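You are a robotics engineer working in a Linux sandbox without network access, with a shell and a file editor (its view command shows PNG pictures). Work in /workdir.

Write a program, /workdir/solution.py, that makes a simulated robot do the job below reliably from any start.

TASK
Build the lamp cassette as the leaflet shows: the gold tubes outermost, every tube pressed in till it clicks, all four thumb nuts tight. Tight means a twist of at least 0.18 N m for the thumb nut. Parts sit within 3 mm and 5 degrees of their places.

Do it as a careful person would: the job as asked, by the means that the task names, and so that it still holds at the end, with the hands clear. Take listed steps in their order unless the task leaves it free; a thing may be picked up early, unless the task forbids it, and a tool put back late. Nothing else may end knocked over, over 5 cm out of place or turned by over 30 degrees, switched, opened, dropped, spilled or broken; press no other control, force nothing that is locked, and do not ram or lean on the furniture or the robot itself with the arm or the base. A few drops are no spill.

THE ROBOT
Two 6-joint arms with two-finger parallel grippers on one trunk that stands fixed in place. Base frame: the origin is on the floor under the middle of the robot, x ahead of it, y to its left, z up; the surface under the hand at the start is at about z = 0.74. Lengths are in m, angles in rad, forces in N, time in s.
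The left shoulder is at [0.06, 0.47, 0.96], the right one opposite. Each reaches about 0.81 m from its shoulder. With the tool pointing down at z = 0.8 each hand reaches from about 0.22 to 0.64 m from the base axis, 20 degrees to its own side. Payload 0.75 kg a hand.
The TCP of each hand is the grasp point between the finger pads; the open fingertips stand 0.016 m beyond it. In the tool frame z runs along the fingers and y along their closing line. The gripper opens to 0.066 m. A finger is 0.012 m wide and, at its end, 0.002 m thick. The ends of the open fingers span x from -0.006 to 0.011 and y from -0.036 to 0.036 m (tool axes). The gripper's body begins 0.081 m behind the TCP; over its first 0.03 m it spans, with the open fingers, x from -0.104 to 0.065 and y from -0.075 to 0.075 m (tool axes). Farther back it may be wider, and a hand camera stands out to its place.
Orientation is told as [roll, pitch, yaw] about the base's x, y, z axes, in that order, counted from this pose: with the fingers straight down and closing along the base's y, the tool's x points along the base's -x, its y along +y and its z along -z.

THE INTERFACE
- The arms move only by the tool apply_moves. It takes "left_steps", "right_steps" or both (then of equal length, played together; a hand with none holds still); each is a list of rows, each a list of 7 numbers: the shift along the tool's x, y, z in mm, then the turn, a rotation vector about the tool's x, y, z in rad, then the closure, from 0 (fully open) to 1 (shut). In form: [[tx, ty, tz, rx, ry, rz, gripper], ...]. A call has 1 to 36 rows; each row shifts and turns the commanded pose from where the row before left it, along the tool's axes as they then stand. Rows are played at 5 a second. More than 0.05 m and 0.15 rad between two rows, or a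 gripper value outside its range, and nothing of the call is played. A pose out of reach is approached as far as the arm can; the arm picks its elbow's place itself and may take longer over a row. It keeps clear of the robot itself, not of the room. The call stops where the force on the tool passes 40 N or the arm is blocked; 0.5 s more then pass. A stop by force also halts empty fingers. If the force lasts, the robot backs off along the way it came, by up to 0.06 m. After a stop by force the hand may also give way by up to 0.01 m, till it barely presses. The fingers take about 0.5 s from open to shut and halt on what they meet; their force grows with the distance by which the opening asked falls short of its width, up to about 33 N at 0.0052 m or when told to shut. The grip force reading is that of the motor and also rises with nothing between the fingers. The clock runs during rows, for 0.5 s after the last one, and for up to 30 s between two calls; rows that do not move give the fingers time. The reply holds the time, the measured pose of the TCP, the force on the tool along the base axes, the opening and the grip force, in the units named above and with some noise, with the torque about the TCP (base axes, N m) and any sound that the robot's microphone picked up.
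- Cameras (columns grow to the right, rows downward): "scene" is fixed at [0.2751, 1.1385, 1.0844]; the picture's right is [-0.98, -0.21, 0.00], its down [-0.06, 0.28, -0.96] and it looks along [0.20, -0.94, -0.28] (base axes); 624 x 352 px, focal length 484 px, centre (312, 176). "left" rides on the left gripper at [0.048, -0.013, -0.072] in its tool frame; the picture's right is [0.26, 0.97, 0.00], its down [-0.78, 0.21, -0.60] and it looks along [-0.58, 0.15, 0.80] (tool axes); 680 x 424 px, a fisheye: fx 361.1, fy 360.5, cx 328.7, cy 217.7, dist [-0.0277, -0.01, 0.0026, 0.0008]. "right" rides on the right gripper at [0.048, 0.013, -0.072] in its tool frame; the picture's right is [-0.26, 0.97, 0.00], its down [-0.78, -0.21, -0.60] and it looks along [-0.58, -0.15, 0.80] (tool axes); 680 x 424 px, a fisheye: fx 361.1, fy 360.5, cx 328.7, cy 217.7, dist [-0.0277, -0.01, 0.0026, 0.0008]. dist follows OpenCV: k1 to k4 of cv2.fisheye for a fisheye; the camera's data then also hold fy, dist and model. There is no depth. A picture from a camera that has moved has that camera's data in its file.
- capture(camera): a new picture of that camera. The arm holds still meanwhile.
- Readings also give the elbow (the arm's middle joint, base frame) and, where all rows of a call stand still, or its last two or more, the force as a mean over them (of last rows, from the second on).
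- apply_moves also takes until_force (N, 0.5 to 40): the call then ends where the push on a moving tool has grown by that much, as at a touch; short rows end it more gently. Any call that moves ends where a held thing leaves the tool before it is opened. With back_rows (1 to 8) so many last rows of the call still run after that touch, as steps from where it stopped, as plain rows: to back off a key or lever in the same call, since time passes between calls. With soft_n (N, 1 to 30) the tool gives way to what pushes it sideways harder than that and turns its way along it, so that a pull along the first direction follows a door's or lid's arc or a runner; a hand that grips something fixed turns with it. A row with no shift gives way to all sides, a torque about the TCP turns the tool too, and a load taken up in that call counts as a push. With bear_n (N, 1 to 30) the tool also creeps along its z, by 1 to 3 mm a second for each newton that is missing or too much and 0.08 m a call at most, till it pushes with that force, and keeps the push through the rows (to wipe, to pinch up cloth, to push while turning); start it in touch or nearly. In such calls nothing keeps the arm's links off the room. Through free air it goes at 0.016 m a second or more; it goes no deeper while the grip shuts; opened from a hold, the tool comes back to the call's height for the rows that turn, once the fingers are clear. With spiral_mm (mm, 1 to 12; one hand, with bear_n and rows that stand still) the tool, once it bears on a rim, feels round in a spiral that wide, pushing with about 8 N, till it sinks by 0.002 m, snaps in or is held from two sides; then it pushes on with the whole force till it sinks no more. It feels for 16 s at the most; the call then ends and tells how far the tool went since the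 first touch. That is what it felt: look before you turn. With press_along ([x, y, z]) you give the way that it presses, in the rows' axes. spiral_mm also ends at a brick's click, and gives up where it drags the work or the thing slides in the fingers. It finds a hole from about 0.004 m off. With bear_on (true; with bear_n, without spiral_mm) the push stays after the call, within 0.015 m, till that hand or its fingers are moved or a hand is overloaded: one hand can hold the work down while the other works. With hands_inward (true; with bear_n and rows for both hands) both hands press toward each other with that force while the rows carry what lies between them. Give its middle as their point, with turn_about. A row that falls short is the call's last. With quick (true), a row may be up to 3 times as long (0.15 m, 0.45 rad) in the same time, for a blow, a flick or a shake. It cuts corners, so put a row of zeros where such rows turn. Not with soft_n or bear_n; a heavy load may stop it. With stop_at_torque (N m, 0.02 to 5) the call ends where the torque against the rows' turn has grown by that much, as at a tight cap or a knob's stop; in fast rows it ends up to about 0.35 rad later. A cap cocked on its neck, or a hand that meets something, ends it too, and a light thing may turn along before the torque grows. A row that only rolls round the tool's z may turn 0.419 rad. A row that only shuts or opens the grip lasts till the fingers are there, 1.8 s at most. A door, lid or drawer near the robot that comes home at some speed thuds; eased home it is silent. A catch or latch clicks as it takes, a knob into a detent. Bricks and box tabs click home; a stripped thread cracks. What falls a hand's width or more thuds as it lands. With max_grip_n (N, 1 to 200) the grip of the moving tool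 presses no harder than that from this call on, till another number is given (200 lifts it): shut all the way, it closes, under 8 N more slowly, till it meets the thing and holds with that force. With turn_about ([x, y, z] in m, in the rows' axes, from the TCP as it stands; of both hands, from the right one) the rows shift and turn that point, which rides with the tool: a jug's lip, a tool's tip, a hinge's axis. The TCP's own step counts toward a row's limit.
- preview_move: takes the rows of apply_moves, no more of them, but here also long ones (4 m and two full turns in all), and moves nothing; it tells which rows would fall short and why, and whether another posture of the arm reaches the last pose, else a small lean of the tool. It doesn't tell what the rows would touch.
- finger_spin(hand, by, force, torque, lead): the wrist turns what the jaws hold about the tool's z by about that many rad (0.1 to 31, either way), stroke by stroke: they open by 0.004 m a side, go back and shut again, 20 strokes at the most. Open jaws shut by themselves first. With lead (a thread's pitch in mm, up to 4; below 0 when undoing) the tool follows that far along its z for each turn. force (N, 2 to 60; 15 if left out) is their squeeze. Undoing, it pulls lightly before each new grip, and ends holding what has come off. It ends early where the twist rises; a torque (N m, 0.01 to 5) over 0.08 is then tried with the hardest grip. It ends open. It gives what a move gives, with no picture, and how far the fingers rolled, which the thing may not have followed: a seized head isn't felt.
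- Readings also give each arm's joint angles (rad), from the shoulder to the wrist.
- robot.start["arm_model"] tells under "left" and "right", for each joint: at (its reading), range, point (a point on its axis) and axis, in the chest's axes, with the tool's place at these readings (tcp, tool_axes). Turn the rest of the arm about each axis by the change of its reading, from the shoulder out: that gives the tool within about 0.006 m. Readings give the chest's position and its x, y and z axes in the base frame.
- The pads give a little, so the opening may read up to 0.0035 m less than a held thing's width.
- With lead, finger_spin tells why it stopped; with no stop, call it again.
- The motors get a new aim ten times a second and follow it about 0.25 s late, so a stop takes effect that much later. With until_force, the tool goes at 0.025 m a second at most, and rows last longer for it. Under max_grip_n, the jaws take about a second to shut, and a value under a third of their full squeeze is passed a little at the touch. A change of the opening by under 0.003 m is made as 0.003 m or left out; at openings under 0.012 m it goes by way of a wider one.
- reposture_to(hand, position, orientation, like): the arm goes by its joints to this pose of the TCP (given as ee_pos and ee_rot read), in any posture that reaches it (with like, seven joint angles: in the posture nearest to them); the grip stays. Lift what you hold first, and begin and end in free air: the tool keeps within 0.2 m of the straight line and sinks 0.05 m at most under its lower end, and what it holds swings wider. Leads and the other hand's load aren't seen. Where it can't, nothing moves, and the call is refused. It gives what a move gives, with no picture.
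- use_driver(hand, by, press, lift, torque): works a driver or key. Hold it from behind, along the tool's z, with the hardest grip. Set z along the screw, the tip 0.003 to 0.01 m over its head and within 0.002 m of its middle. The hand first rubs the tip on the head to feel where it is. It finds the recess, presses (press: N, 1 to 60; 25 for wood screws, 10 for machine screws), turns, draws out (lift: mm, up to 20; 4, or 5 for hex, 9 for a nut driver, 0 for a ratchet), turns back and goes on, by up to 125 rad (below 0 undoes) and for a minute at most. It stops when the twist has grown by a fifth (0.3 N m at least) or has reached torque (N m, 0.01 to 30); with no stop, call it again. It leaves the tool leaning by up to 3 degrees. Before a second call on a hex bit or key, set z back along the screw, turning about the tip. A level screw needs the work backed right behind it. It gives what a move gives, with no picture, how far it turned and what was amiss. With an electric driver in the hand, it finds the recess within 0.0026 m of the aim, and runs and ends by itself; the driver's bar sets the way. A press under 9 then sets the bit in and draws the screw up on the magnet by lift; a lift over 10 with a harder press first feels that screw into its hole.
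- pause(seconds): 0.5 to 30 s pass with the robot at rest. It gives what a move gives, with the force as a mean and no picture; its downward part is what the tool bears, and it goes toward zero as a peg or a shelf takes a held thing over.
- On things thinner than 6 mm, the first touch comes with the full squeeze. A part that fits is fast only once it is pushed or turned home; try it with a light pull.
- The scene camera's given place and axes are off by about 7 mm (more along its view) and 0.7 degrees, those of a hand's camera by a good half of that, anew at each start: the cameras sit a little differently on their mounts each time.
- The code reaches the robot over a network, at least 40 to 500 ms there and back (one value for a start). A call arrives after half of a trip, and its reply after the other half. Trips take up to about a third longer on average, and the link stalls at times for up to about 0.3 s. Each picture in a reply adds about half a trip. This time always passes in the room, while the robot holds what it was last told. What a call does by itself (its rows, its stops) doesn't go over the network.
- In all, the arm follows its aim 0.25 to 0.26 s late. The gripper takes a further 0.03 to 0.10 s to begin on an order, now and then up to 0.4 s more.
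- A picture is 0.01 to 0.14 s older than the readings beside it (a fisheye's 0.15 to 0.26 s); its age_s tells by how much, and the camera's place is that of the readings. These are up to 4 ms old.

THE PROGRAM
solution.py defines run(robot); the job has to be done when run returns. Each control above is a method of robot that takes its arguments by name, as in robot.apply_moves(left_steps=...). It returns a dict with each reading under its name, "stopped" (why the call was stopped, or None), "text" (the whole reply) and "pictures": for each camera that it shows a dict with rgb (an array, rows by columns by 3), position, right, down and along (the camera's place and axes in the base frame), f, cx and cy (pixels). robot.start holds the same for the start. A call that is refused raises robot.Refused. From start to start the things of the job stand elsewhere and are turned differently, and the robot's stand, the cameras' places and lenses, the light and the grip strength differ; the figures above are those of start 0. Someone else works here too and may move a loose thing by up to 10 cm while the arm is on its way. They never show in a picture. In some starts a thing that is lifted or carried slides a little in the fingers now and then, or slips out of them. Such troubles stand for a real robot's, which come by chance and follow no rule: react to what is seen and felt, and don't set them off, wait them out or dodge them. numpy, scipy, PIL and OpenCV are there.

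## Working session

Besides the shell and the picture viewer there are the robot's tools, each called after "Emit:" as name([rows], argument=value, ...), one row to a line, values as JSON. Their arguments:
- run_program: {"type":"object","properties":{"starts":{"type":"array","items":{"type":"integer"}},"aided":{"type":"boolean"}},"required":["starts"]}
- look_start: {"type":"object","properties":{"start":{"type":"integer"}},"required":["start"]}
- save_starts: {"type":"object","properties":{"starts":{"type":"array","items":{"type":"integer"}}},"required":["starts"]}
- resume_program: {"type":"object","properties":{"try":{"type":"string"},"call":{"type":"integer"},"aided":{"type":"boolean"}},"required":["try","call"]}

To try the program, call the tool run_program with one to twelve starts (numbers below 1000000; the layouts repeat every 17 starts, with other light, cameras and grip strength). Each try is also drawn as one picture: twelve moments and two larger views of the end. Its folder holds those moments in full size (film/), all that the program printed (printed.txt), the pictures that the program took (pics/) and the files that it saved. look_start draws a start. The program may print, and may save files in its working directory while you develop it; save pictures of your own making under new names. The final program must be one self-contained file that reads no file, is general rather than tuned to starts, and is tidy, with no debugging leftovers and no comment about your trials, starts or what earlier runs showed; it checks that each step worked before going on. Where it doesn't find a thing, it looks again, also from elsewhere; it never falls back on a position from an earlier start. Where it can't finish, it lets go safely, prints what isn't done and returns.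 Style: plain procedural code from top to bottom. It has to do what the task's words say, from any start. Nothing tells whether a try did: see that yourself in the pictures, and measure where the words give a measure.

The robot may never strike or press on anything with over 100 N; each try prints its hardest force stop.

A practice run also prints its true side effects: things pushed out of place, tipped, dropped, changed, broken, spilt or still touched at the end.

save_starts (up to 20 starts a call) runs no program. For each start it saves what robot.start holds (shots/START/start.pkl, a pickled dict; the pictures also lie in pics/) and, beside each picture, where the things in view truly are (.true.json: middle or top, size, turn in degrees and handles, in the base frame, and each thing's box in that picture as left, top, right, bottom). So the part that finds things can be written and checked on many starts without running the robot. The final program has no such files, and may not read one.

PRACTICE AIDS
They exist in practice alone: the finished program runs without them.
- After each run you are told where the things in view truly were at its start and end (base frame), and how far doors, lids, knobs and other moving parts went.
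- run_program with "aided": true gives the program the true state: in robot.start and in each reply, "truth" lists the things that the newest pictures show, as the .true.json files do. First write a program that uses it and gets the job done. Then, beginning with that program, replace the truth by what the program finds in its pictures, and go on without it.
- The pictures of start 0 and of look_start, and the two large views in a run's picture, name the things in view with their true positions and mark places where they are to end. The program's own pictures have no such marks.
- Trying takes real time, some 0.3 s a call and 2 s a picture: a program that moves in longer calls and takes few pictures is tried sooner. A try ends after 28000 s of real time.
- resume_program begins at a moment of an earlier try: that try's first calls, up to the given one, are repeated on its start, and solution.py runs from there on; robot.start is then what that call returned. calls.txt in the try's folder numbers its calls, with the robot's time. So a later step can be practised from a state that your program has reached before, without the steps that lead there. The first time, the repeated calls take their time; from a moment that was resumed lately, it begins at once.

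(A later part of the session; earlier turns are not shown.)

Emit:
run_program(starts=[0,1,3,4,5,7,9,10,11,12,13,14], aided=true)

```text
start 0: the program ran to its end; ended at 23 s after 21 calls; force stops 0; side effects: none; picture: runs/009_start0/film.png
truly, at the start (base frame, m): cassette housing middle [0.486, 0.05, 0.771], turned 180.0 degrees; wire guard middle [0.435, -0.199, 0.753], turned -107.0 degrees; end cover middle [0.608, 0.548, 0.75], turned 36.0 degrees; end cover middle [0.589, -0.47, 0.75], turned 101.0 degrees; gold quartz tube middle [0.411, 0.293, 0.761], turned -94.0 degrees; ruby quartz tube middle [0.377, 0.295, 0.761], turned -94.0 degrees; ruby quartz tube middle [0.445, 0.29, 0.761], turned -94.0 degrees; ruby quartz tube middle [0.546, 0.283, 0.761], turned -94.0 degrees; ruby quartz tube middle [0.478, 0.288, 0.761], turned -94.0 degrees; gold quartz tube middle [0.512, 0.286, 0.761], turned -94.0 degrees; thumb nut middle [0.324, 0.428, 0.749], turned -132.0 degrees; thumb nut middle [0.308, 0.189, 0.749], turned 96.0 degrees; thumb nut middle [0.285, 0.055, 0.749], turned -25.0 degrees; thumb nut middle [0.302, 0.272, 0.749], turned 18.0 degrees; lamp cradle middle [0.463, 0.289, 0.749], turned -94.0 degrees; cassette leaflet middle [0.797, 0.073, 0.873], turned -100.0 degrees
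truly, at the end (base frame, m): cassette housing middle [0.486, 0.05, 0.771], turned 180.0 degrees; wire guard middle [0.435, -0.199, 0.753], turned -107.0 degrees; end cover middle [0.608, 0.548, 0.75], turned 36.0 degrees; end cover middle [0.589, -0.47, 0.75], turned 101.0 degrees; gold quartz tube middle [0.411, 0.293, 0.761], turned -94.0 degrees; ruby quartz tube middle [0.377, 0.295, 0.761], turned -94.0 degrees; ruby quartz tube middle [0.445, 0.29, 0.761], turned -94.0 degrees; ruby quartz tube middle [0.546, 0.283, 0.761], turned -94.0 degrees; ruby quartz tube middle [0.478, 0.288, 0.761], turned -94.0 degrees; gold quartz tube middle [0.512, 0.286, 0.761], turned -94.0 degrees; thumb nut middle [0.324, 0.428, 0.749], turned -132.0 degrees; thumb nut middle [0.308, 0.189, 0.749], turned 96.0 degrees; thumb nut middle [0.285, 0.055, 0.749], turned -25.0 degrees; thumb nut middle [0.302, 0.272, 0.749], turned 18.0 degrees
[2 t=3] [ 4.46 -0.6  -6.55 -0.    4.2   3.49] [-1.01  0.74 -3.81 -0.78  5.46 -2.61]
[5 t=6] [-0.14 -6.03 11.29  0.7  -8.08  2.14] [ 0.34 -3.39  2.91 -1.98 -6.77 -1.53]
[8 t=9] [12.09 -1.27  1.81  2.43  2.49  9.96] [-7.02  2.28 -3.77  1.91  2.61 -1.9 ]
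[11 t=13] [-2.6  -4.9  -1.34  6.3   2.12 -0.98] [-0.67 -3.24  5.26 -2.83 -1.9   3.35]
[14 t=16] [-2.31 -5.18 -5.57  1.06 10.86 -7.45] [-0.48 -6.65  5.47 -0.34 -3.74 -2.56]
[17 t=19] [-1.26  8.15 -1.47 -3.26 -7.6   3.78] [-0.93  1.46  0.97  0.37 -3.92  1.11]
[20 t=23] [-1.07 -3.71  1.4  -0.72  4.44 -3.79] [ 0.86 -0.69  0.61 -1.45  0.33 -2.07]

start 1: the program ran to its end; ended at 21 s after 21 calls; force stops 0; side effects: none; picture: runs/009_start1/film.png
truly, at the start (base frame, m): cassette housing middle [0.536, 0.099, 0.771], turned -94.0 degrees; wire guard middle [0.512, -0.146, 0.753], turned -91.0 degrees; end cover middle [0.483, 0.607, 0.75], turned -144.0 degrees; end cover middle [0.53, -0.351, 0.75], turned 91.0 degrees; gold quartz tube middle [0.492, 0.355, 0.761], turned -90.0 degrees; ruby quartz tube middle [0.458, 0.355, 0.761], turned -90.0 degrees; ruby quartz tube middle [0.526, 0.355, 0.761], turned -90.0 degrees; ruby quartz tube middle [0.628, 0.355, 0.761], turned -90.0 degrees; ruby quartz tube middle [0.56, 0.355, 0.761], turned -90.0 degrees; gold quartz tube middle [0.594, 0.355, 0.761], turned -90.0 degrees; thumb nut middle [0.404, 0.406, 0.749], turned -73.0 degrees; thumb nut middle [0.343, 0.35, 0.749], turned 100.0 degrees; thumb nut middle [0.398, 0.298, 0.749], turned 5.0 degrees; thumb nut middle [0.362, 0.188, 0.749], turned 47.0 degrees; lamp cradle middle [0.545, 0.355, 0.749], turned -90.0 degrees
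truly, at the end (base frame, m): cassette housing middle [0.536, 0.099, 0.771], turned -94.0 degrees; wire guard middle [0.512, -0.146, 0.753], turned -91.0 degrees; end cover middle [0.483, 0.607, 0.75], turned -144.0 degrees; end cover middle [0.53, -0.351, 0.75], turned 91.0 degrees; gold quartz tube middle [0.492, 0.355, 0.761], turned -90.0 degrees; ruby quartz tube middle [0.458, 0.355, 0.761], turned -90.0 degrees; ruby quartz tube middle [0.526, 0.355, 0.761], turned -90.0 degrees; ruby quartz tube middle [0.628, 0.355, 0.761], turned -90.0 degrees; ruby quartz tube middle [0.56, 0.355, 0.761], turned -90.0 degrees; gold quartz tube middle [0.594, 0.355, 0.761], turned -90.0 degrees; thumb nut middle [0.404, 0.406, 0.749], turned -73.0 degrees; thumb nut middle [0.343, 0.35, 0.749], turned 100.0 degrees; thumb nut middle [0.398, 0.298, 0.749], turned 5.0 degrees; thumb nut middle [0.362, 0.188, 0.749], turned 47.0 degrees
[2 t=2] [ -2.47 -10.35  -6.89  -0.62   7.61  -4.89] [ 1.78  3.58 -2.96 -1.75  5.49  4.37]
[5 t=5] [ 4.35 -2.85  6.32 -3.49 -4.93  2.98] [-1.98 -0.51  0.58  6.46 -3.01 -2.13]
[8 t=8] [-3.5  -1.54 -0.56  5.06 -3.51 -5.28] [-0.31 -2.38  0.25 -0.75 -1.32 -0.24]
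[11 t=12] [ 1.81 -8.53  9.87  4.64 -8.16  4.32] [ -1.12   5.18 -10.66   0.17  10.52  -3.86]
[14 t=14] [-1.63 -3.05  1.79 -1.01 -1.62 -3.69] [ 0.09 -2.3   1.76  1.66 -2.67  6.88]
[17 t=17] [-5.   -6.67  8.17 -1.87  0.75 -8.87] [ 3.63 -1.47  0.94 -2.11  0.74 -0.42]
[20 t=20] [-10.11  -1.73   5.22  -2.96  -3.49  -3.32] [ 2.19  0.75 -1.35  1.98 -0.05  0.21]

start 3: the program ran to its end; ended at 24 s after 21 calls; force stops 0; side effects: none; picture: runs/009_start3/film.png
truly, at the start (base frame, m): cassette housing middle [0.46, 0.1, 0.771], turned -90.0 degrees; wire guard middle [0.534, -0.183, 0.753], turned 8.0 degrees; end cover middle [0.529, 0.506, 0.75], turned -93.0 degrees; end cover middle [0.387, -0.359, 0.75], turned 87.0 degrees; gold quartz tube middle [0.413, 0.354, 0.761], turned -90.0 degrees; ruby quartz tube middle [0.379, 0.354, 0.761], turned -90.0 degrees; ruby quartz tube middle [0.447, 0.354, 0.761], turned -90.0 degrees; ruby quartz tube middle [0.549, 0.353, 0.761], turned -90.0 degrees; ruby quartz tube middle [0.481, 0.354, 0.761], turned -90.0 degrees; gold quartz tube middle [0.515, 0.353, 0.761], turned -90.0 degrees; thumb nut middle [0.309, 0.302, 0.749], turned -147.0 degrees; thumb nut middle [0.366, 0.566, 0.749], turned -167.0 degrees; thumb nut middle [0.366, 0.493, 0.749], turned 148.0 degrees; thumb nut middle [0.637, 0.094, 0.749], turned -39.0 degrees; lamp cradle middle [0.465, 0.354, 0.749], turned -90.0 degrees
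truly, at the end (base frame, m): cassette housing middle [0.46, 0.1, 0.771], turned -90.0 degrees; wire guard middle [0.534, -0.183, 0.753], turned 8.0 degrees; end cover middle [0.529, 0.506, 0.75], turned -93.0 degrees; end cover middle [0.387, -0.359, 0.75], turned 87.0 degrees; gold quartz tube middle [0.413, 0.354, 0.761], turned -90.0 degrees; ruby quartz tube middle [0.379, 0.354, 0.761], turned -90.0 degrees; ruby quartz tube middle [0.447, 0.354, 0.761], turned -90.0 degrees; ruby quartz tube middle [0.549, 0.353, 0.761], turned -90.0 degrees; ruby quartz tube middle [0.481, 0.354, 0.761], turned -90.0 degrees; gold quartz tube middle [0.515, 0.353, 0.761], turned -90.0 degrees; thumb nut middle [0.309, 0.302, 0.749], turned -147.0 degrees; thumb nut middle [0.366, 0.566, 0.749], turned -167.0 degrees; thumb nut middle [0.366, 0.493, 0.749], turned 148.0 degrees; thumb nut middle [0.637, 0.094, 0.749], turned -39.0 degrees; lamp cradle middle [0.465, 0.354, 0.749], turned -90.0 degrees
[2 t=3] [  0.4   -3.5  -20.1   -0.17  23.46   0.95] [ 0.17 -4.51  8.13  0.25 -7.24 -4.28]
[5 t=6] [ 0.25  2.36 -1.16 -1.51 -0.43  2.11] [ 1.13 -3.3   4.4   3.55 -2.57  2.85]
[8 t=10] [ 0.95 -1.91  4.03  2.72 -2.19  3.86] [ 0.33  0.98 -3.93 -2.94 -0.06 -1.59]
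[11 t=14] [-3.61  3.68 -5.46  5.69  8.1  -3.34] [ 2.55 -0.04 -1.1  -2.97 -0.82  4.07]
[14 t=17] [ -9.62 -11.23  16.04   1.08 -13.75 -10.93] [ 5.06  5.27 -4.99 -2.34  6.19  2.12]
[17 t=20] [ 1.36  8.62 -1.63 -3.35 -8.9   8.34] [-0.84 -3.14  1.53  1.76 -1.72 -3.78]
[20 t=24] [ 5.5  -3.13  7.41 -0.3   2.34  6.99] [-5.52  1.3  -4.48  1.26  0.62 -3.2 ]

start 4: the program ran to its end; ended at 21 s after 21 calls; force stops 0; side effects: none; picture: runs/009_start4/film.png
truly, at the start (base frame, m): cassette housing middle [0.503, 0.149, 0.771], turned 80.0 degrees; wire guard middle [0.635, -0.137, 0.753], turned -178.0 degrees; end cover middle [0.504, 0.552, 0.75], turned -92.0 degrees; end cover middle [0.497, -0.248, 0.75], turned -3.0 degrees; gold quartz tube middle [0.493, 0.405, 0.761], turned -90.0 degrees; ruby quartz tube middle [0.459, 0.405, 0.761], turned -90.0 degrees; ruby quartz tube middle [0.527, 0.405, 0.761], turned -90.0 degrees; ruby quartz tube middle [0.629, 0.405, 0.761], turned -90.0 degrees; ruby quartz tube middle [0.561, 0.405, 0.761], turned -90.0 degrees; gold quartz tube middle [0.595, 0.405, 0.761], turned -90.0 degrees; thumb nut middle [0.344, 0.512, 0.749], turned -133.0 degrees; thumb nut middle [0.566, 0.669, 0.749], turned -100.0 degrees; thumb nut middle [0.378, 0.363, 0.749], turned 151.0 degrees; thumb nut middle [0.476, 0.633, 0.749], turned -112.0 degrees; lamp cradle middle [0.545, 0.405, 0.749], turned -90.0 degrees
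truly, at the end (base frame, m): cassette housing middle [0.503, 0.149, 0.771], turned 80.0 degrees; wire guard middle [0.635, -0.137, 0.753], turned -178.0 degrees; end cover middle [0.504, 0.552, 0.75], turned -92.0 degrees; end cover middle [0.497, -0.248, 0.75], turned -3.0 degrees; gold quartz tube middle [0.493, 0.405, 0.761], turned -90.0 degrees; ruby quartz tube middle [0.459, 0.405, 0.761], turned -90.0 degrees; ruby quartz tube middle [0.527, 0.405, 0.761], turned -90.0 degrees; ruby quartz tube middle [0.629, 0.405, 0.761], turned -90.0 degrees; ruby quartz tube middle [0.561, 0.405, 0.761], turned -90.0 degrees; gold quartz tube middle [0.595, 0.405, 0.761], turned -90.0 degrees; thumb nut middle [0.344, 0.512, 0.749], turned -133.0 degrees; thumb nut middle [0.566, 0.669, 0.749], turned -100.0 degrees; thumb nut middle [0.378, 0.363, 0.749], turned 151.0 degrees; thumb nut middle [0.476, 0.633, 0.749], turned -112.0 degrees; lamp cradle middle [0.545, 0.405, 0.749], turned -90.0 degrees
[2 t=2] [ -3.85   0.58 -19.59  -4.17   9.52  -4.55] [-0.11  2.16 -6.42  0.96  9.73 -1.31]
[5 t=5] [  8.69 -18.89  24.27  -1.17  -6.29   9.9 ] [ 2.56  6.79 -7.08 -1.48  1.01  2.6 ]
[8 t=8] [ 0.69 -5.86  6.67  5.58 -1.44 -2.21] [-0.34  0.52  1.19  4.1  -3.09  1.64]
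[11 t=12] [ -2.36   9.43 -24.45   3.36  21.44   0.72] [  1.32 -14.27  26.32  -1.44 -17.37  -0.96]
[14 t=15] [-12.72  -5.97  14.86   6.34 -11.95 -11.78] [ 1.65  2.08 -0.85 -3.28  0.56  3.82]
[17 t=18] [  4.05   9.92 -10.28  -0.81  -5.31   2.99] [ 3.82  0.71 -2.1   2.47  3.16  3.79]
[20 t=21] [-12.12  -4.78  11.4   -4.05   5.58 -15.45] [ 4.14  2.43 -4.79 -4.05  0.69  8.3 ]

start 5: the program ran to its end; ended at 25 s after 21 calls; force stops 0; side effects: none; picture: runs/009_start5/film.png
truly, at the start (base frame, m): cassette housing middle [0.443, 0.047, 0.771], turned -85.0 degrees; wire guard middle [0.437, -0.186, 0.753], turned -90.0 degrees; end cover middle [0.346, 0.548, 0.75], turned 77.0 degrees; end cover middle [0.382, -0.434, 0.75], turned -60.0 degrees; gold quartz tube middle [0.387, 0.323, 0.761], turned -85.0 degrees; ruby quartz tube middle [0.354, 0.32, 0.761], turned -85.0 degrees; ruby quartz tube middle [0.421, 0.325, 0.761], turned -85.0 degrees; ruby quartz tube middle [0.523, 0.334, 0.761], turned -85.0 degrees; ruby quartz tube middle [0.455, 0.328, 0.761], turned -85.0 degrees; gold quartz tube middle [0.489, 0.331, 0.761], turned -85.0 degrees; thumb nut middle [0.597, 0.343, 0.749], turned 3.0 degrees; thumb nut middle [0.245, 0.406, 0.749], turned -158.0 degrees; thumb nut middle [0.259, 0.202, 0.749], turned 56.0 degrees; thumb nut middle [0.265, 0.043, 0.749], turned -96.0 degrees; lamp cradle middle [0.44, 0.327, 0.749], turned -85.0 degrees; cassette leaflet middle [0.742, 0.038, 0.873], turned -100.0 degrees
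truly, at the end (base frame, m): cassette housing middle [0.443, 0.047, 0.771], turned -85.0 degrees; wire guard middle [0.437, -0.186, 0.753], turned -90.0 degrees; end cover middle [0.346, 0.548, 0.75], turned 77.0 degrees; end cover middle [0.382, -0.434, 0.75], turned -60.0 degrees; gold quartz tube middle [0.387, 0.323, 0.761], turned -85.0 degrees; ruby quartz tube middle [0.354, 0.32, 0.761], turned -85.0 degrees; ruby quartz tube middle [0.421, 0.325, 0.761], turned -85.0 degrees; ruby quartz tube middle [0.523, 0.334, 0.761], turned -85.0 degrees; ruby quartz tube middle [0.455, 0.328, 0.761], turned -85.0 degrees; gold quartz tube middle [0.489, 0.331, 0.761], turned -85.0 degrees; thumb nut middle [0.597, 0.343, 0.749], turned 3.0 degrees; thumb nut middle [0.245, 0.406, 0.749], turned -158.0 degrees; thumb nut middle [0.259, 0.202, 0.749], turned 56.0 degrees; thumb nut middle [0.265, 0.043, 0.749], turned -96.0 degrees; lamp cradle middle [0.44, 0.327, 0.749], turned -85.0 degrees
[2 t=3] [ 2.03 -3.8  -7.8  -1.5  15.47 -0.42] [-3.09  3.97 -4.7   5.12 -1.2   1.7 ]
[5 t=6] [-3.94 -1.24 -8.59 -0.02  1.99 -7.6 ] [ 2.03 -1.61  3.17 -0.83 -5.71  1.83]
[8 t=10] [ 4.04 -7.12  9.17  2.67 -4.17  5.92] [-4.72  0.88  1.34  2.36 -2.19 -9.61]
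[11 t=14] [ 2.01 -7.69 11.04  3.23 -4.89  2.72] [-3.14  1.61 -5.43  3.22  4.25 -5.35]
[14 t=17] [  1.68   2.11 -11.91  -4.53   7.83   0.63] [ 2.04 -0.74  2.43 -0.93 -3.15  2.23]
[17 t=21] [ -3.66   0.86   8.89   0.42 -11.24   1.53] [ 2.93 -0.36  0.14  0.68  1.78  4.87]
[20 t=24] [ -6.54  -2.02  -6.07  -2.56  13.59 -10.62] [-0.84 -1.3   3.46  3.67 -6.14  0.88]

start 7: the program ran to its end; ended at 23 s after 21 calls; force stops 0; side effects: none; picture: runs/009_start7/film.png
truly, at the start (base frame, m): cassette housing middle [0.443, 0.106, 0.771], turned -88.0 degrees; wire guard middle [0.433, -0.142, 0.753], turned -95.0 degrees; end cover middle [0.488, 0.612, 0.75], turned 83.0 degrees; end cover middle [0.363, -0.366, 0.75], turned -74.0 degrees; gold quartz tube middle [0.378, 0.398, 0.761], turned -95.0 degrees; ruby quartz tube middle [0.345, 0.401, 0.761], turned -95.0 degrees; ruby quartz tube middle [0.412, 0.395, 0.761], turned -95.0 degrees; ruby quartz tube middle [0.514, 0.387, 0.761], turned -95.0 degrees; ruby quartz tube middle [0.446, 0.393, 0.761], turned -95.0 degrees; gold quartz tube middle [0.48, 0.39, 0.761], turned -95.0 degrees; thumb nut middle [0.259, 0.123, 0.749], turned 16.0 degrees; thumb nut middle [0.667, 0.391, 0.749], turned -84.0 degrees; thumb nut middle [0.247, 0.489, 0.749], turned 69.0 degrees; thumb nut middle [0.26, 0.246, 0.749], turned 142.0 degrees; lamp cradle middle [0.431, 0.394, 0.749], turned -95.0 degrees; cassette leaflet middle [0.739, 0.101, 0.873], turned -83.0 degrees
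truly, at the end (base frame, m): cassette housing middle [0.443, 0.106, 0.771], turned -88.0 degrees; wire guard middle [0.433, -0.142, 0.753], turned -95.0 degrees; end cover middle [0.488, 0.612, 0.75], turned 83.0 degrees; end cover middle [0.363, -0.366, 0.75], turned -74.0 degrees; gold quartz tube middle [0.378, 0.398, 0.761], turned -95.0 degrees; ruby quartz tube middle [0.345, 0.401, 0.761], turned -95.0 degrees; ruby quartz tube middle [0.412, 0.395, 0.761], turned -95.0 degrees; ruby quartz tube middle [0.514, 0.387, 0.761], turned -95.0 degrees; ruby quartz tube middle [0.446, 0.393, 0.761], turned -95.0 degrees; gold quartz tube middle [0.48, 0.39, 0.761], turned -95.0 degrees; thumb nut middle [0.259, 0.123, 0.749], turned 16.0 degrees; thumb nut middle [0.247, 0.489, 0.749], turned 69.0 degrees; thumb nut middle [0.26, 0.246, 0.749], turned 142.0 degrees; lamp cradle middle [0.431, 0.394, 0.749], turned -95.0 degrees
[2 t=3] [  1.26  -6.39 -13.51  -1.81   8.25   1.95] [-3.76 -3.7  12.41  1.54 -4.59 -4.82]
[5 t=6] [  1.53   0.85 -10.95   0.24   7.58   0.79] [ 2.13 -3.63  3.87  0.13 -1.13  4.04]
[8 t=9] [ 4.25 -6.24  4.6   2.21 -4.47  2.3 ] [-0.87  0.4   1.42  1.06  1.5   2.05]
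[11 t=13] [ 1.37 -1.71 -2.45  5.74  6.69  1.22] [-3.67 -1.91  3.2   4.99  0.02 -1.07]
[14 t=16] [ -5.1    2.01  16.74  -8.78 -18.83  -7.43] [-2.04 -7.55  2.15  3.97 -2.46 -0.75]
[17 t=20] [ 7.5   9.17  3.46 -3.75 -7.52 10.54] [ -0.     3.31 -12.48   3.27  10.02   1.88]
[20 t=23] [ -7.32  -7.92   8.49  -2.47  -0.88 -11.17] [-0.17 -4.97  5.88 -0.38 -0.13 -4.18]

start 9: the program ran to its end; ended at 23 s after 21 calls; force stops 0; side effects: none; picture: runs/009_start9/film.png
truly, at the start (base frame, m): cassette housing middle [0.512, 0.107, 0.771], turned 1.0 degrees; wire guard middle [0.465, -0.167, 0.753], turned -116.0 degrees; end cover middle [0.576, 0.582, 0.75], turned 105.0 degrees; end cover middle [0.539, -0.397, 0.75], turned -51.0 degrees; gold quartz tube middle [0.455, 0.354, 0.761], turned -89.0 degrees; ruby quartz tube middle [0.421, 0.353, 0.761], turned -89.0 degrees; ruby quartz tube middle [0.489, 0.355, 0.761], turned -89.0 degrees; ruby quartz tube middle [0.591, 0.357, 0.761], turned -89.0 degrees; ruby quartz tube middle [0.523, 0.355, 0.761], turned -89.0 degrees; gold quartz tube middle [0.557, 0.356, 0.761], turned -89.0 degrees; thumb nut middle [0.379, 0.487, 0.749], turned 92.0 degrees; thumb nut middle [0.326, 0.373, 0.749], turned -147.0 degrees; thumb nut middle [0.332, 0.28, 0.749], turned 50.0 degrees; thumb nut middle [0.321, 0.161, 0.749], turned 135.0 degrees; lamp cradle middle [0.508, 0.355, 0.749], turned -89.0 degrees
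truly, at the end (base frame, m): cassette housing middle [0.512, 0.107, 0.771], turned 1.0 degrees; wire guard middle [0.465, -0.167, 0.753], turned -116.0 degrees; end cover middle [0.576, 0.582, 0.75], turned 105.0 degrees; end cover middle [0.539, -0.397, 0.75], turned -51.0 degrees; gold quartz tube middle [0.455, 0.354, 0.761], turned -89.0 degrees; ruby quartz tube middle [0.421, 0.353, 0.761], turned -89.0 degrees; ruby quartz tube middle [0.489, 0.355, 0.761], turned -89.0 degrees; ruby quartz tube middle [0.591, 0.357, 0.761], turned -89.0 degrees; ruby quartz tube middle [0.523, 0.355, 0.761], turned -89.0 degrees; gold quartz tube middle [0.557, 0.356, 0.761], turned -89.0 degrees; thumb nut middle [0.379, 0.487, 0.749], turned 92.0 degrees; thumb nut middle [0.326, 0.373, 0.749], turned -147.0 degrees; thumb nut middle [0.332, 0.28, 0.749], turned 50.0 degrees; thumb nut middle [0.321, 0.161, 0.749], turned 135.0 degrees; lamp cradle middle [0.508, 0.355, 0.749], turned -89.0 degrees
[2 t=2] [ 1.12 -6.4  -0.37  0.42  5.13 -1.76] [ 0.61 -2.48 -2.4  -3.62  4.16 -1.13]
[5 t=6] [-1.27 -6.98  5.59  7.49 -5.46  0.68] [-1.18 -2.78  3.21  1.61 -2.78 -1.26]
[8 t=9] [ 7.75 -1.47 -1.53 -1.03 -0.39  9.69] [-3.04  2.97  0.5   2.5   1.6  -3.07]
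[11 t=13] [-3.26 -5.83  7.76  9.56 -0.8  -5.15] [ 0.17  2.31 -4.71 -0.8   3.92  4.67]
[14 t=16] [-0.04  0.82  4.58 -3.79 -4.01  0.69] [ 1.75 -2.77  3.51  1.21 -1.72  1.77]
[17 t=20] [-0.54  1.13  5.99 -7.19 -9.55 -2.44] [ 0.23 -1.42 -1.12 -2.48  2.72  3.06]
[20 t=23] [-1.15 -2.28  4.41  0.59 -0.76 -1.34] [-2.31 -2.51 -0.11  2.3  -0.56 -2.07]

start 10: the program ran to its end; ended at 21 s after 21 calls; force stops 0; side effects: none; picture: runs/009_start10/film.png
truly, at the start (base frame, m): cassette housing middle [0.481, 0.097, 0.771], turned -89.0 degrees; wire guard middle [0.578, -0.185, 0.753], turned -112.0 degrees; end cover middle [0.574, 0.578, 0.75], turned 78.0 degrees; end cover middle [0.613, -0.375, 0.75], turned 85.0 degrees; gold quartz tube middle [0.504, 0.372, 0.761], turned -103.0 degrees; ruby quartz tube middle [0.471, 0.38, 0.761], turned -103.0 degrees; ruby quartz tube middle [0.537, 0.365, 0.761], turned -103.0 degrees; ruby quartz tube middle [0.637, 0.343, 0.761], turned -103.0 degrees; ruby quartz tube middle [0.571, 0.358, 0.761], turned -103.0 degrees; gold quartz tube middle [0.604, 0.35, 0.761], turned -103.0 degrees; thumb nut middle [0.34, 0.509, 0.749], turned 138.0 degrees; thumb nut middle [0.379, 0.422, 0.749], turned 4.0 degrees; thumb nut middle [0.339, 0.318, 0.749], turned 99.0 degrees; thumb nut middle [0.384, 0.307, 0.749], turned 8.0 degrees; lamp cradle middle [0.555, 0.361, 0.749], turned -103.0 degrees
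truly, at the end (base frame, m): cassette housing middle [0.481, 0.097, 0.771], turned -89.0 degrees; wire guard middle [0.578, -0.185, 0.753], turned -112.0 degrees; end cover middle [0.574, 0.578, 0.75], turned 78.0 degrees; end cover middle [0.613, -0.375, 0.75], turned 85.0 degrees; gold quartz tube middle [0.504, 0.372, 0.761], turned -103.0 degrees; ruby quartz tube middle [0.471, 0.38, 0.761], turned -103.0 degrees; ruby quartz tube middle [0.537, 0.365, 0.761], turned -103.0 degrees; ruby quartz tube middle [0.637, 0.343, 0.761], turned -103.0 degrees; ruby quartz tube middle [0.571, 0.358, 0.761], turned -103.0 degrees; gold quartz tube middle [0.604, 0.35, 0.761], turned -103.0 degrees; thumb nut middle [0.34, 0.509, 0.749], turned 138.0 degrees; thumb nut middle [0.379, 0.422, 0.749], turned 4.0 degrees; thumb nut middle [0.339, 0.318, 0.749], turned 99.0 degrees; thumb nut middle [0.384, 0.307, 0.749], turned 8.0 degrees
[2 t=2] [  3.28 -15.82   6.45  -4.62   4.41   0.04] [-2.73  3.32 -0.62  5.74  0.31  1.61]
[5 t=5] [ 4.41 -7.68 13.22 -3.14 -8.76 -0.18] [ -2.2    5.53 -11.43   0.99   2.67   0.51]
[8 t=8] [10.41  0.55  0.38  1.73  0.21  8.28] [-2.07 -0.26  1.07 -0.41  0.77 -4.04]
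[11 t=12] [-5.84 -5.84  2.99  6.56 -2.78 -7.62] [-2.63 -1.27 -1.13  4.26  2.54  2.33]
[14 t=15] [ 9.04 -2.51  3.39 -5.9   1.34  5.21] [ 0.79 -0.32  2.64  1.48 -5.66  5.92]
[17 t=18] [ -9.16 -12.61   9.33  -5.17   2.06 -13.16] [ 8.18  6.92 -1.75 -2.64  0.05 11.05]
[20 t=21] [-10.8   -8.64  -2.75  -3.2   10.3  -11.56] [ 1.32 -3.52  3.12 -1.41 -1.7  -0.61]

start 11: the program ran to its end; ended at 22 s after 21 calls; force stops 0; side effects: none; picture: runs/009_start11/film.png
truly, at the start (base frame, m): cassette housing middle [0.484, 0.038, 0.771], turned -19.0 degrees; wire guard middle [0.419, -0.233, 0.753], turned 90.0 degrees; end cover middle [0.469, 0.522, 0.75], turned 97.0 degrees; end cover middle [0.494, -0.457, 0.75], turned -72.0 degrees; gold quartz tube middle [0.442, 0.305, 0.761], turned -90.0 degrees; ruby quartz tube middle [0.408, 0.305, 0.761], turned -90.0 degrees; ruby quartz tube middle [0.476, 0.305, 0.761], turned -90.0 degrees; ruby quartz tube middle [0.578, 0.305, 0.761], turned -90.0 degrees; ruby quartz tube middle [0.51, 0.305, 0.761], turned -90.0 degrees; gold quartz tube middle [0.544, 0.305, 0.761], turned -90.0 degrees; thumb nut middle [0.287, 0.39, 0.749], turned 95.0 degrees; thumb nut middle [0.289, 0.466, 0.749], turned -170.0 degrees; thumb nut middle [0.377, 0.443, 0.749], turned -43.0 degrees; thumb nut middle [0.308, 0.261, 0.749], turned -140.0 degrees; lamp cradle middle [0.495, 0.305, 0.749], turned -90.0 degrees; cassette leaflet middle [0.771, -0.057, 0.873], turned -91.0 degrees
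truly, at the end (base frame, m): cassette housing middle [0.484, 0.038, 0.771], turned -19.0 degrees; wire guard middle [0.419, -0.233, 0.753], turned 90.0 degrees; end cover middle [0.469, 0.522, 0.75], turned 97.0 degrees; end cover middle [0.494, -0.457, 0.75], turned -72.0 degrees; gold quartz tube middle [0.442, 0.305, 0.761], turned -90.0 degrees; ruby quartz tube middle [0.408, 0.305, 0.761], turned -90.0 degrees; ruby quartz tube middle [0.476, 0.305, 0.761], turned -90.0 degrees; ruby quartz tube middle [0.578, 0.305, 0.761], turned -90.0 degrees; ruby quartz tube middle [0.51, 0.305, 0.761], turned -90.0 degrees; gold quartz tube middle [0.544, 0.305, 0.761], turned -90.0 degrees; thumb nut middle [0.287, 0.39, 0.749], turned 95.0 degrees; thumb nut middle [0.289, 0.466, 0.749], turned -170.0 degrees; thumb nut middle [0.377, 0.443, 0.749], turned -43.0 degrees; thumb nut middle [0.308, 0.261, 0.749], turned -140.0 degrees
[2 t=2] [  0.69  -2.12 -15.33  -1.86  13.97   1.04] [ 1.25 -2.72 11.23 -1.24 -9.66  1.77]
[5 t=6] [ 1.85 -3.74  1.98  1.25 -4.52  2.  ] [-0.78 -2.9  -0.81 -1.19  2.69 -0.29]
[8 t=9] [-0.25 -3.44 -0.98  2.85  5.34 -1.99] [-1.6   0.17 -1.67 -4.66  0.86 -2.59]
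[11 t=12] [  2.29 -10.69  12.85   3.85   1.08   4.84] [-1.81  2.98 -3.31  2.84 -1.8  -1.61]
[14 t=15] [-0.14 -3.6  -3.34 -4.27  5.19 -2.8 ] [-1.66  0.8   0.07  2.58 -3.31  2.33]
[17 t=18] [-5.59 -7.69 12.71 -4.66 -6.11  1.42] [ 7.12  2.84 -3.3  -1.86  3.73  3.01]
[20 t=21] [-10.7  -10.53  11.32  -3.24  -0.65 -10.56] [ 0.11  1.91 -4.62  2.31  0.68  0.32]

start 12: the program ran to its end; ended at 30 s after 21 calls; force stops 0; side effects: none; picture: runs/009_start12/film.png
truly, at the start (base frame, m): cassette housing middle [0.521, 0.173, 0.771], turned -79.0 degrees; wire guard middle [0.533, -0.064, 0.753], turned -90.0 degrees; end cover middle [0.55, 0.614, 0.75], turned -93.0 degrees; end cover middle [0.509, -0.292, 0.75], turned -28.0 degrees; gold quartz tube middle [0.502, 0.451, 0.761], turned -85.0 degrees; ruby quartz tube middle [0.468, 0.448, 0.761], turned -85.0 degrees; ruby quartz tube middle [0.536, 0.454, 0.761], turned -85.0 degrees; ruby quartz tube middle [0.638, 0.462, 0.761], turned -85.0 degrees; ruby quartz tube middle [0.57, 0.456, 0.761], turned -85.0 degrees; gold quartz tube middle [0.604, 0.459, 0.761], turned -85.0 degrees; thumb nut middle [0.5, 0.719, 0.749], turned 145.0 degrees; thumb nut middle [0.341, 0.581, 0.749], turned -75.0 degrees; thumb nut middle [0.407, 0.507, 0.749], turned 119.0 degrees; thumb nut middle [0.348, 0.524, 0.749], turned -179.0 degrees; lamp cradle middle [0.555, 0.455, 0.749], turned -85.0 degrees
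truly, at the end (base frame, m): cassette housing middle [0.521, 0.173, 0.771], turned -79.0 degrees; wire guard middle [0.533, -0.064, 0.753], turned -90.0 degrees; end cover middle [0.55, 0.614, 0.75], turned -93.0 degrees; end cover middle [0.509, -0.292, 0.75], turned -28.0 degrees; gold quartz tube middle [0.502, 0.451, 0.761], turned -85.0 degrees; ruby quartz tube middle [0.468, 0.448, 0.761], turned -85.0 degrees; ruby quartz tube middle [0.536, 0.454, 0.761], turned -85.0 degrees; ruby quartz tube middle [0.638, 0.462, 0.761], turned -85.0 degrees; ruby quartz tube middle [0.57, 0.456, 0.761], turned -85.0 degrees; gold quartz tube middle [0.604, 0.459, 0.761], turned -85.0 degrees; thumb nut middle [0.5, 0.719, 0.749], turned 145.0 degrees; thumb nut middle [0.341, 0.581, 0.749], turned -75.0 degrees; thumb nut middle [0.407, 0.507, 0.749], turned 119.0 degrees; thumb nut middle [0.348, 0.524, 0.749], turned -179.0 degrees; lamp cradle middle [0.555, 0.455, 0.749], turned -85.0 degrees
[2 t=3] [ -1.76 -11.54  -0.99  -2.67   6.32  -5.17] [-1.41  0.69  1.61 -0.31 -0.84  3.15]
[5 t=7] [-0.16 -7.81  4.87  5.72  2.11 -1.88] [ 0.12 -0.36 -0.21 -2.01 -5.24 -1.74]
[8 t=11] [ 7.3   2.94  1.74  2.4  -3.68 11.99] [ 0.62 -2.37 -0.77 -1.26 -0.21 -3.25]
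[11 t=16] [ 1.1  -8.03 13.23  4.6  -4.58  6.14] [-5.04  1.94 -6.37  4.79  5.49 -3.24]
[14 t=20] [  3.35  -3.16  13.41  -2.73 -10.53  -0.36] [-5.2  -0.78 -4.29  0.73  1.02 -0.78]
[17 t=25] [ -0.63 -10.11   9.78  -7.07   2.91  -9.67] [ 0.62  3.48 -4.19 -0.55  1.12  8.46]
[20 t=29] [ -6.72  -5.95   2.19  -0.95   2.53 -12.18] [-0.39 -1.02 -1.56 -0.02  0.79 -6.06]

start 13: the program ran to its end; ended at 21 s after 21 calls; force stops 0; side effects: none; picture: runs/009_start13/film.png
truly, at the start (base frame, m): cassette housing middle [0.482, 0.03, 0.771], turned -85.0 degrees; wire guard middle [0.494, -0.241, 0.753], turned 108.0 degrees; end cover middle [0.485, 0.525, 0.75], turned 91.0 degrees; end cover middle [0.497, -0.45, 0.75], turned -81.0 degrees; gold quartz tube middle [0.411, 0.304, 0.761], turned -91.0 degrees; ruby quartz tube middle [0.377, 0.304, 0.761], turned -91.0 degrees; ruby quartz tube middle [0.445, 0.304, 0.761], turned -91.0 degrees; ruby quartz tube middle [0.547, 0.303, 0.761], turned -91.0 degrees; ruby quartz tube middle [0.479, 0.303, 0.761], turned -91.0 degrees; gold quartz tube middle [0.513, 0.303, 0.761], turned -91.0 degrees; thumb nut middle [0.285, 0.311, 0.749], turned -177.0 degrees; thumb nut middle [0.306, -0.037, 0.749], turned -64.0 degrees; thumb nut middle [0.313, 0.223, 0.749], turned -160.0 degrees; thumb nut middle [0.297, 0.403, 0.749], turned 164.0 degrees; lamp cradle middle [0.463, 0.303, 0.749], turned -91.0 degrees
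truly, at the end (base frame, m): cassette housing middle [0.482, 0.03, 0.771], turned -85.0 degrees; wire guard middle [0.494, -0.241, 0.753], turned 108.0 degrees; end cover middle [0.485, 0.525, 0.75], turned 91.0 degrees; end cover middle [0.497, -0.45, 0.75], turned -81.0 degrees; gold quartz tube middle [0.411, 0.304, 0.761], turned -91.0 degrees; ruby quartz tube middle [0.377, 0.304, 0.761], turned -91.0 degrees; ruby quartz tube middle [0.445, 0.304, 0.761], turned -91.0 degrees; ruby quartz tube middle [0.547, 0.303, 0.761], turned -91.0 degrees; ruby quartz tube middle [0.479, 0.303, 0.761], turned -91.0 degrees; gold quartz tube middle [0.513, 0.303, 0.761], turned -91.0 degrees; thumb nut middle [0.285, 0.311, 0.749], turned -177.0 degrees; thumb nut middle [0.306, -0.037, 0.749], turned -64.0 degrees; thumb nut middle [0.313, 0.223, 0.749], turned -160.0 degrees; thumb nut middle [0.297, 0.403, 0.749], turned 164.0 degrees
[2 t=2] [ -1.94 -16.8   12.71  -4.66  -0.92   0.03] [ -1.1    8.18 -18.33   2.96  16.36   0.87]
[5 t=5] [  4.38  -9.08  18.35   1.59 -15.78   3.09] [-3.37 -2.09  1.83 -1.25 -6.32 -1.3 ]
[8 t=8] [ 7.3  -3.71  4.53  3.08 -0.96  0.33] [ 3.25  0.83 -3.34  0.31  2.92  1.33]
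[11 t=12] [ -4.31 -14.55   0.72   5.17   7.98  -1.86] [-2.16  3.16 -5.57  2.67  5.75 -4.22]
[14 t=15] [ 6.11 19.58 -7.56 -1.53 -4.78  9.4 ] [ 7.57 -3.87  6.29 -1.98 -3.41 10.74]
[17 t=18] [-15.64 -18.95  26.52  -0.06  -9.07 -24.11] [ 3.1  -2.1   1.35 -1.05  0.1   4.99]
[20 t=21] [  0.28   8.28 -17.66  -4.43  13.77   6.05] [ 0.84  3.44  1.01 -0.92 -1.   -3.51]

start 14: the program ran to its end; ended at 19 s after 21 calls; force stops 0; side effects: none; picture: runs/009_start14/film.png
truly, at the start (base frame, m): cassette housing middle [0.516, 0.086, 0.771], turned -1.0 degrees; wire guard middle [0.483, -0.145, 0.753], turned -87.0 degrees; end cover middle [0.483, 0.612, 0.75], turned -40.0 degrees; end cover middle [0.63, -0.368, 0.75], turned -111.0 degrees; gold quartz tube middle [0.487, 0.346, 0.761], turned -90.0 degrees; ruby quartz tube middle [0.453, 0.346, 0.761], turned -90.0 degrees; ruby quartz tube middle [0.521, 0.346, 0.761], turned -90.0 degrees; ruby quartz tube middle [0.623, 0.347, 0.761], turned -90.0 degrees; ruby quartz tube middle [0.555, 0.346, 0.761], turned -90.0 degrees; gold quartz tube middle [0.589, 0.346, 0.761], turned -90.0 degrees; thumb nut middle [0.391, 0.473, 0.749], turned -104.0 degrees; thumb nut middle [0.389, 0.425, 0.749], turned 4.0 degrees; thumb nut middle [0.357, 0.142, 0.749], turned -77.0 degrees; thumb nut middle [0.35, 0.215, 0.749], turned 82.0 degrees; lamp cradle middle [0.539, 0.346, 0.749], turned -90.0 degrees
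truly, at the end (base frame, m): cassette housing middle [0.516, 0.086, 0.771], turned -1.0 degrees; wire guard middle [0.483, -0.145, 0.753], turned -87.0 degrees; end cover middle [0.483, 0.612, 0.75], turned -40.0 degrees; end cover middle [0.63, -0.368, 0.75], turned -111.0 degrees; ruby quartz tube middle [0.623, 0.347, 0.761], turned -90.0 degrees; ruby quartz tube middle [0.555, 0.346, 0.761], turned -90.0 degrees; gold quartz tube middle [0.589, 0.346, 0.761], turned -90.0 degrees; thumb nut middle [0.391, 0.473, 0.749], turned -104.0 degrees; thumb nut middle [0.389, 0.425, 0.749], turned 4.0 degrees; thumb nut middle [0.357, 0.142, 0.749], turned -77.0 degrees; thumb nut middle [0.35, 0.215, 0.749], turned 82.0 degrees
[2 t=2] [ -1.44 -10.02  -0.08   1.74   8.28  -2.61] [ 1.95 -6.94  5.62 -4.08 -8.83 -1.4 ]
[5 t=5] [ 1.13 -3.81 -1.86  4.22  2.01  3.69] [ 0.42 -2.94  2.04 -2.09 -2.02  3.53]
[8 t=8] [ 6.75 -0.59  4.96  6.41 -2.15  4.63] [-0.76 -1.4  -2.83 -3.51 -0.71 -2.64]
[11 t=11] [-1.5  -7.21  8.08  3.97 -4.98  3.88] [-0.66  0.42 -3.39  3.61  2.1  -4.73]
[14 t=13] [ 3.59 -1.08  4.52 -1.5   2.45  3.97] [ 2.17 -3.13  6.61 -2.06 -7.14  6.54]
[17 t=16] [-6.04  2.4  -8.21 -8.18  6.25 -6.31] [-2.41 -1.19 -1.53  1.69  4.42 -6.32]
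[20 t=19] [ 5.83 -0.45  5.1  -4.5  -6.   10.34] [-3.69 -1.19  2.35  3.76 -1.66 -8.72]
```

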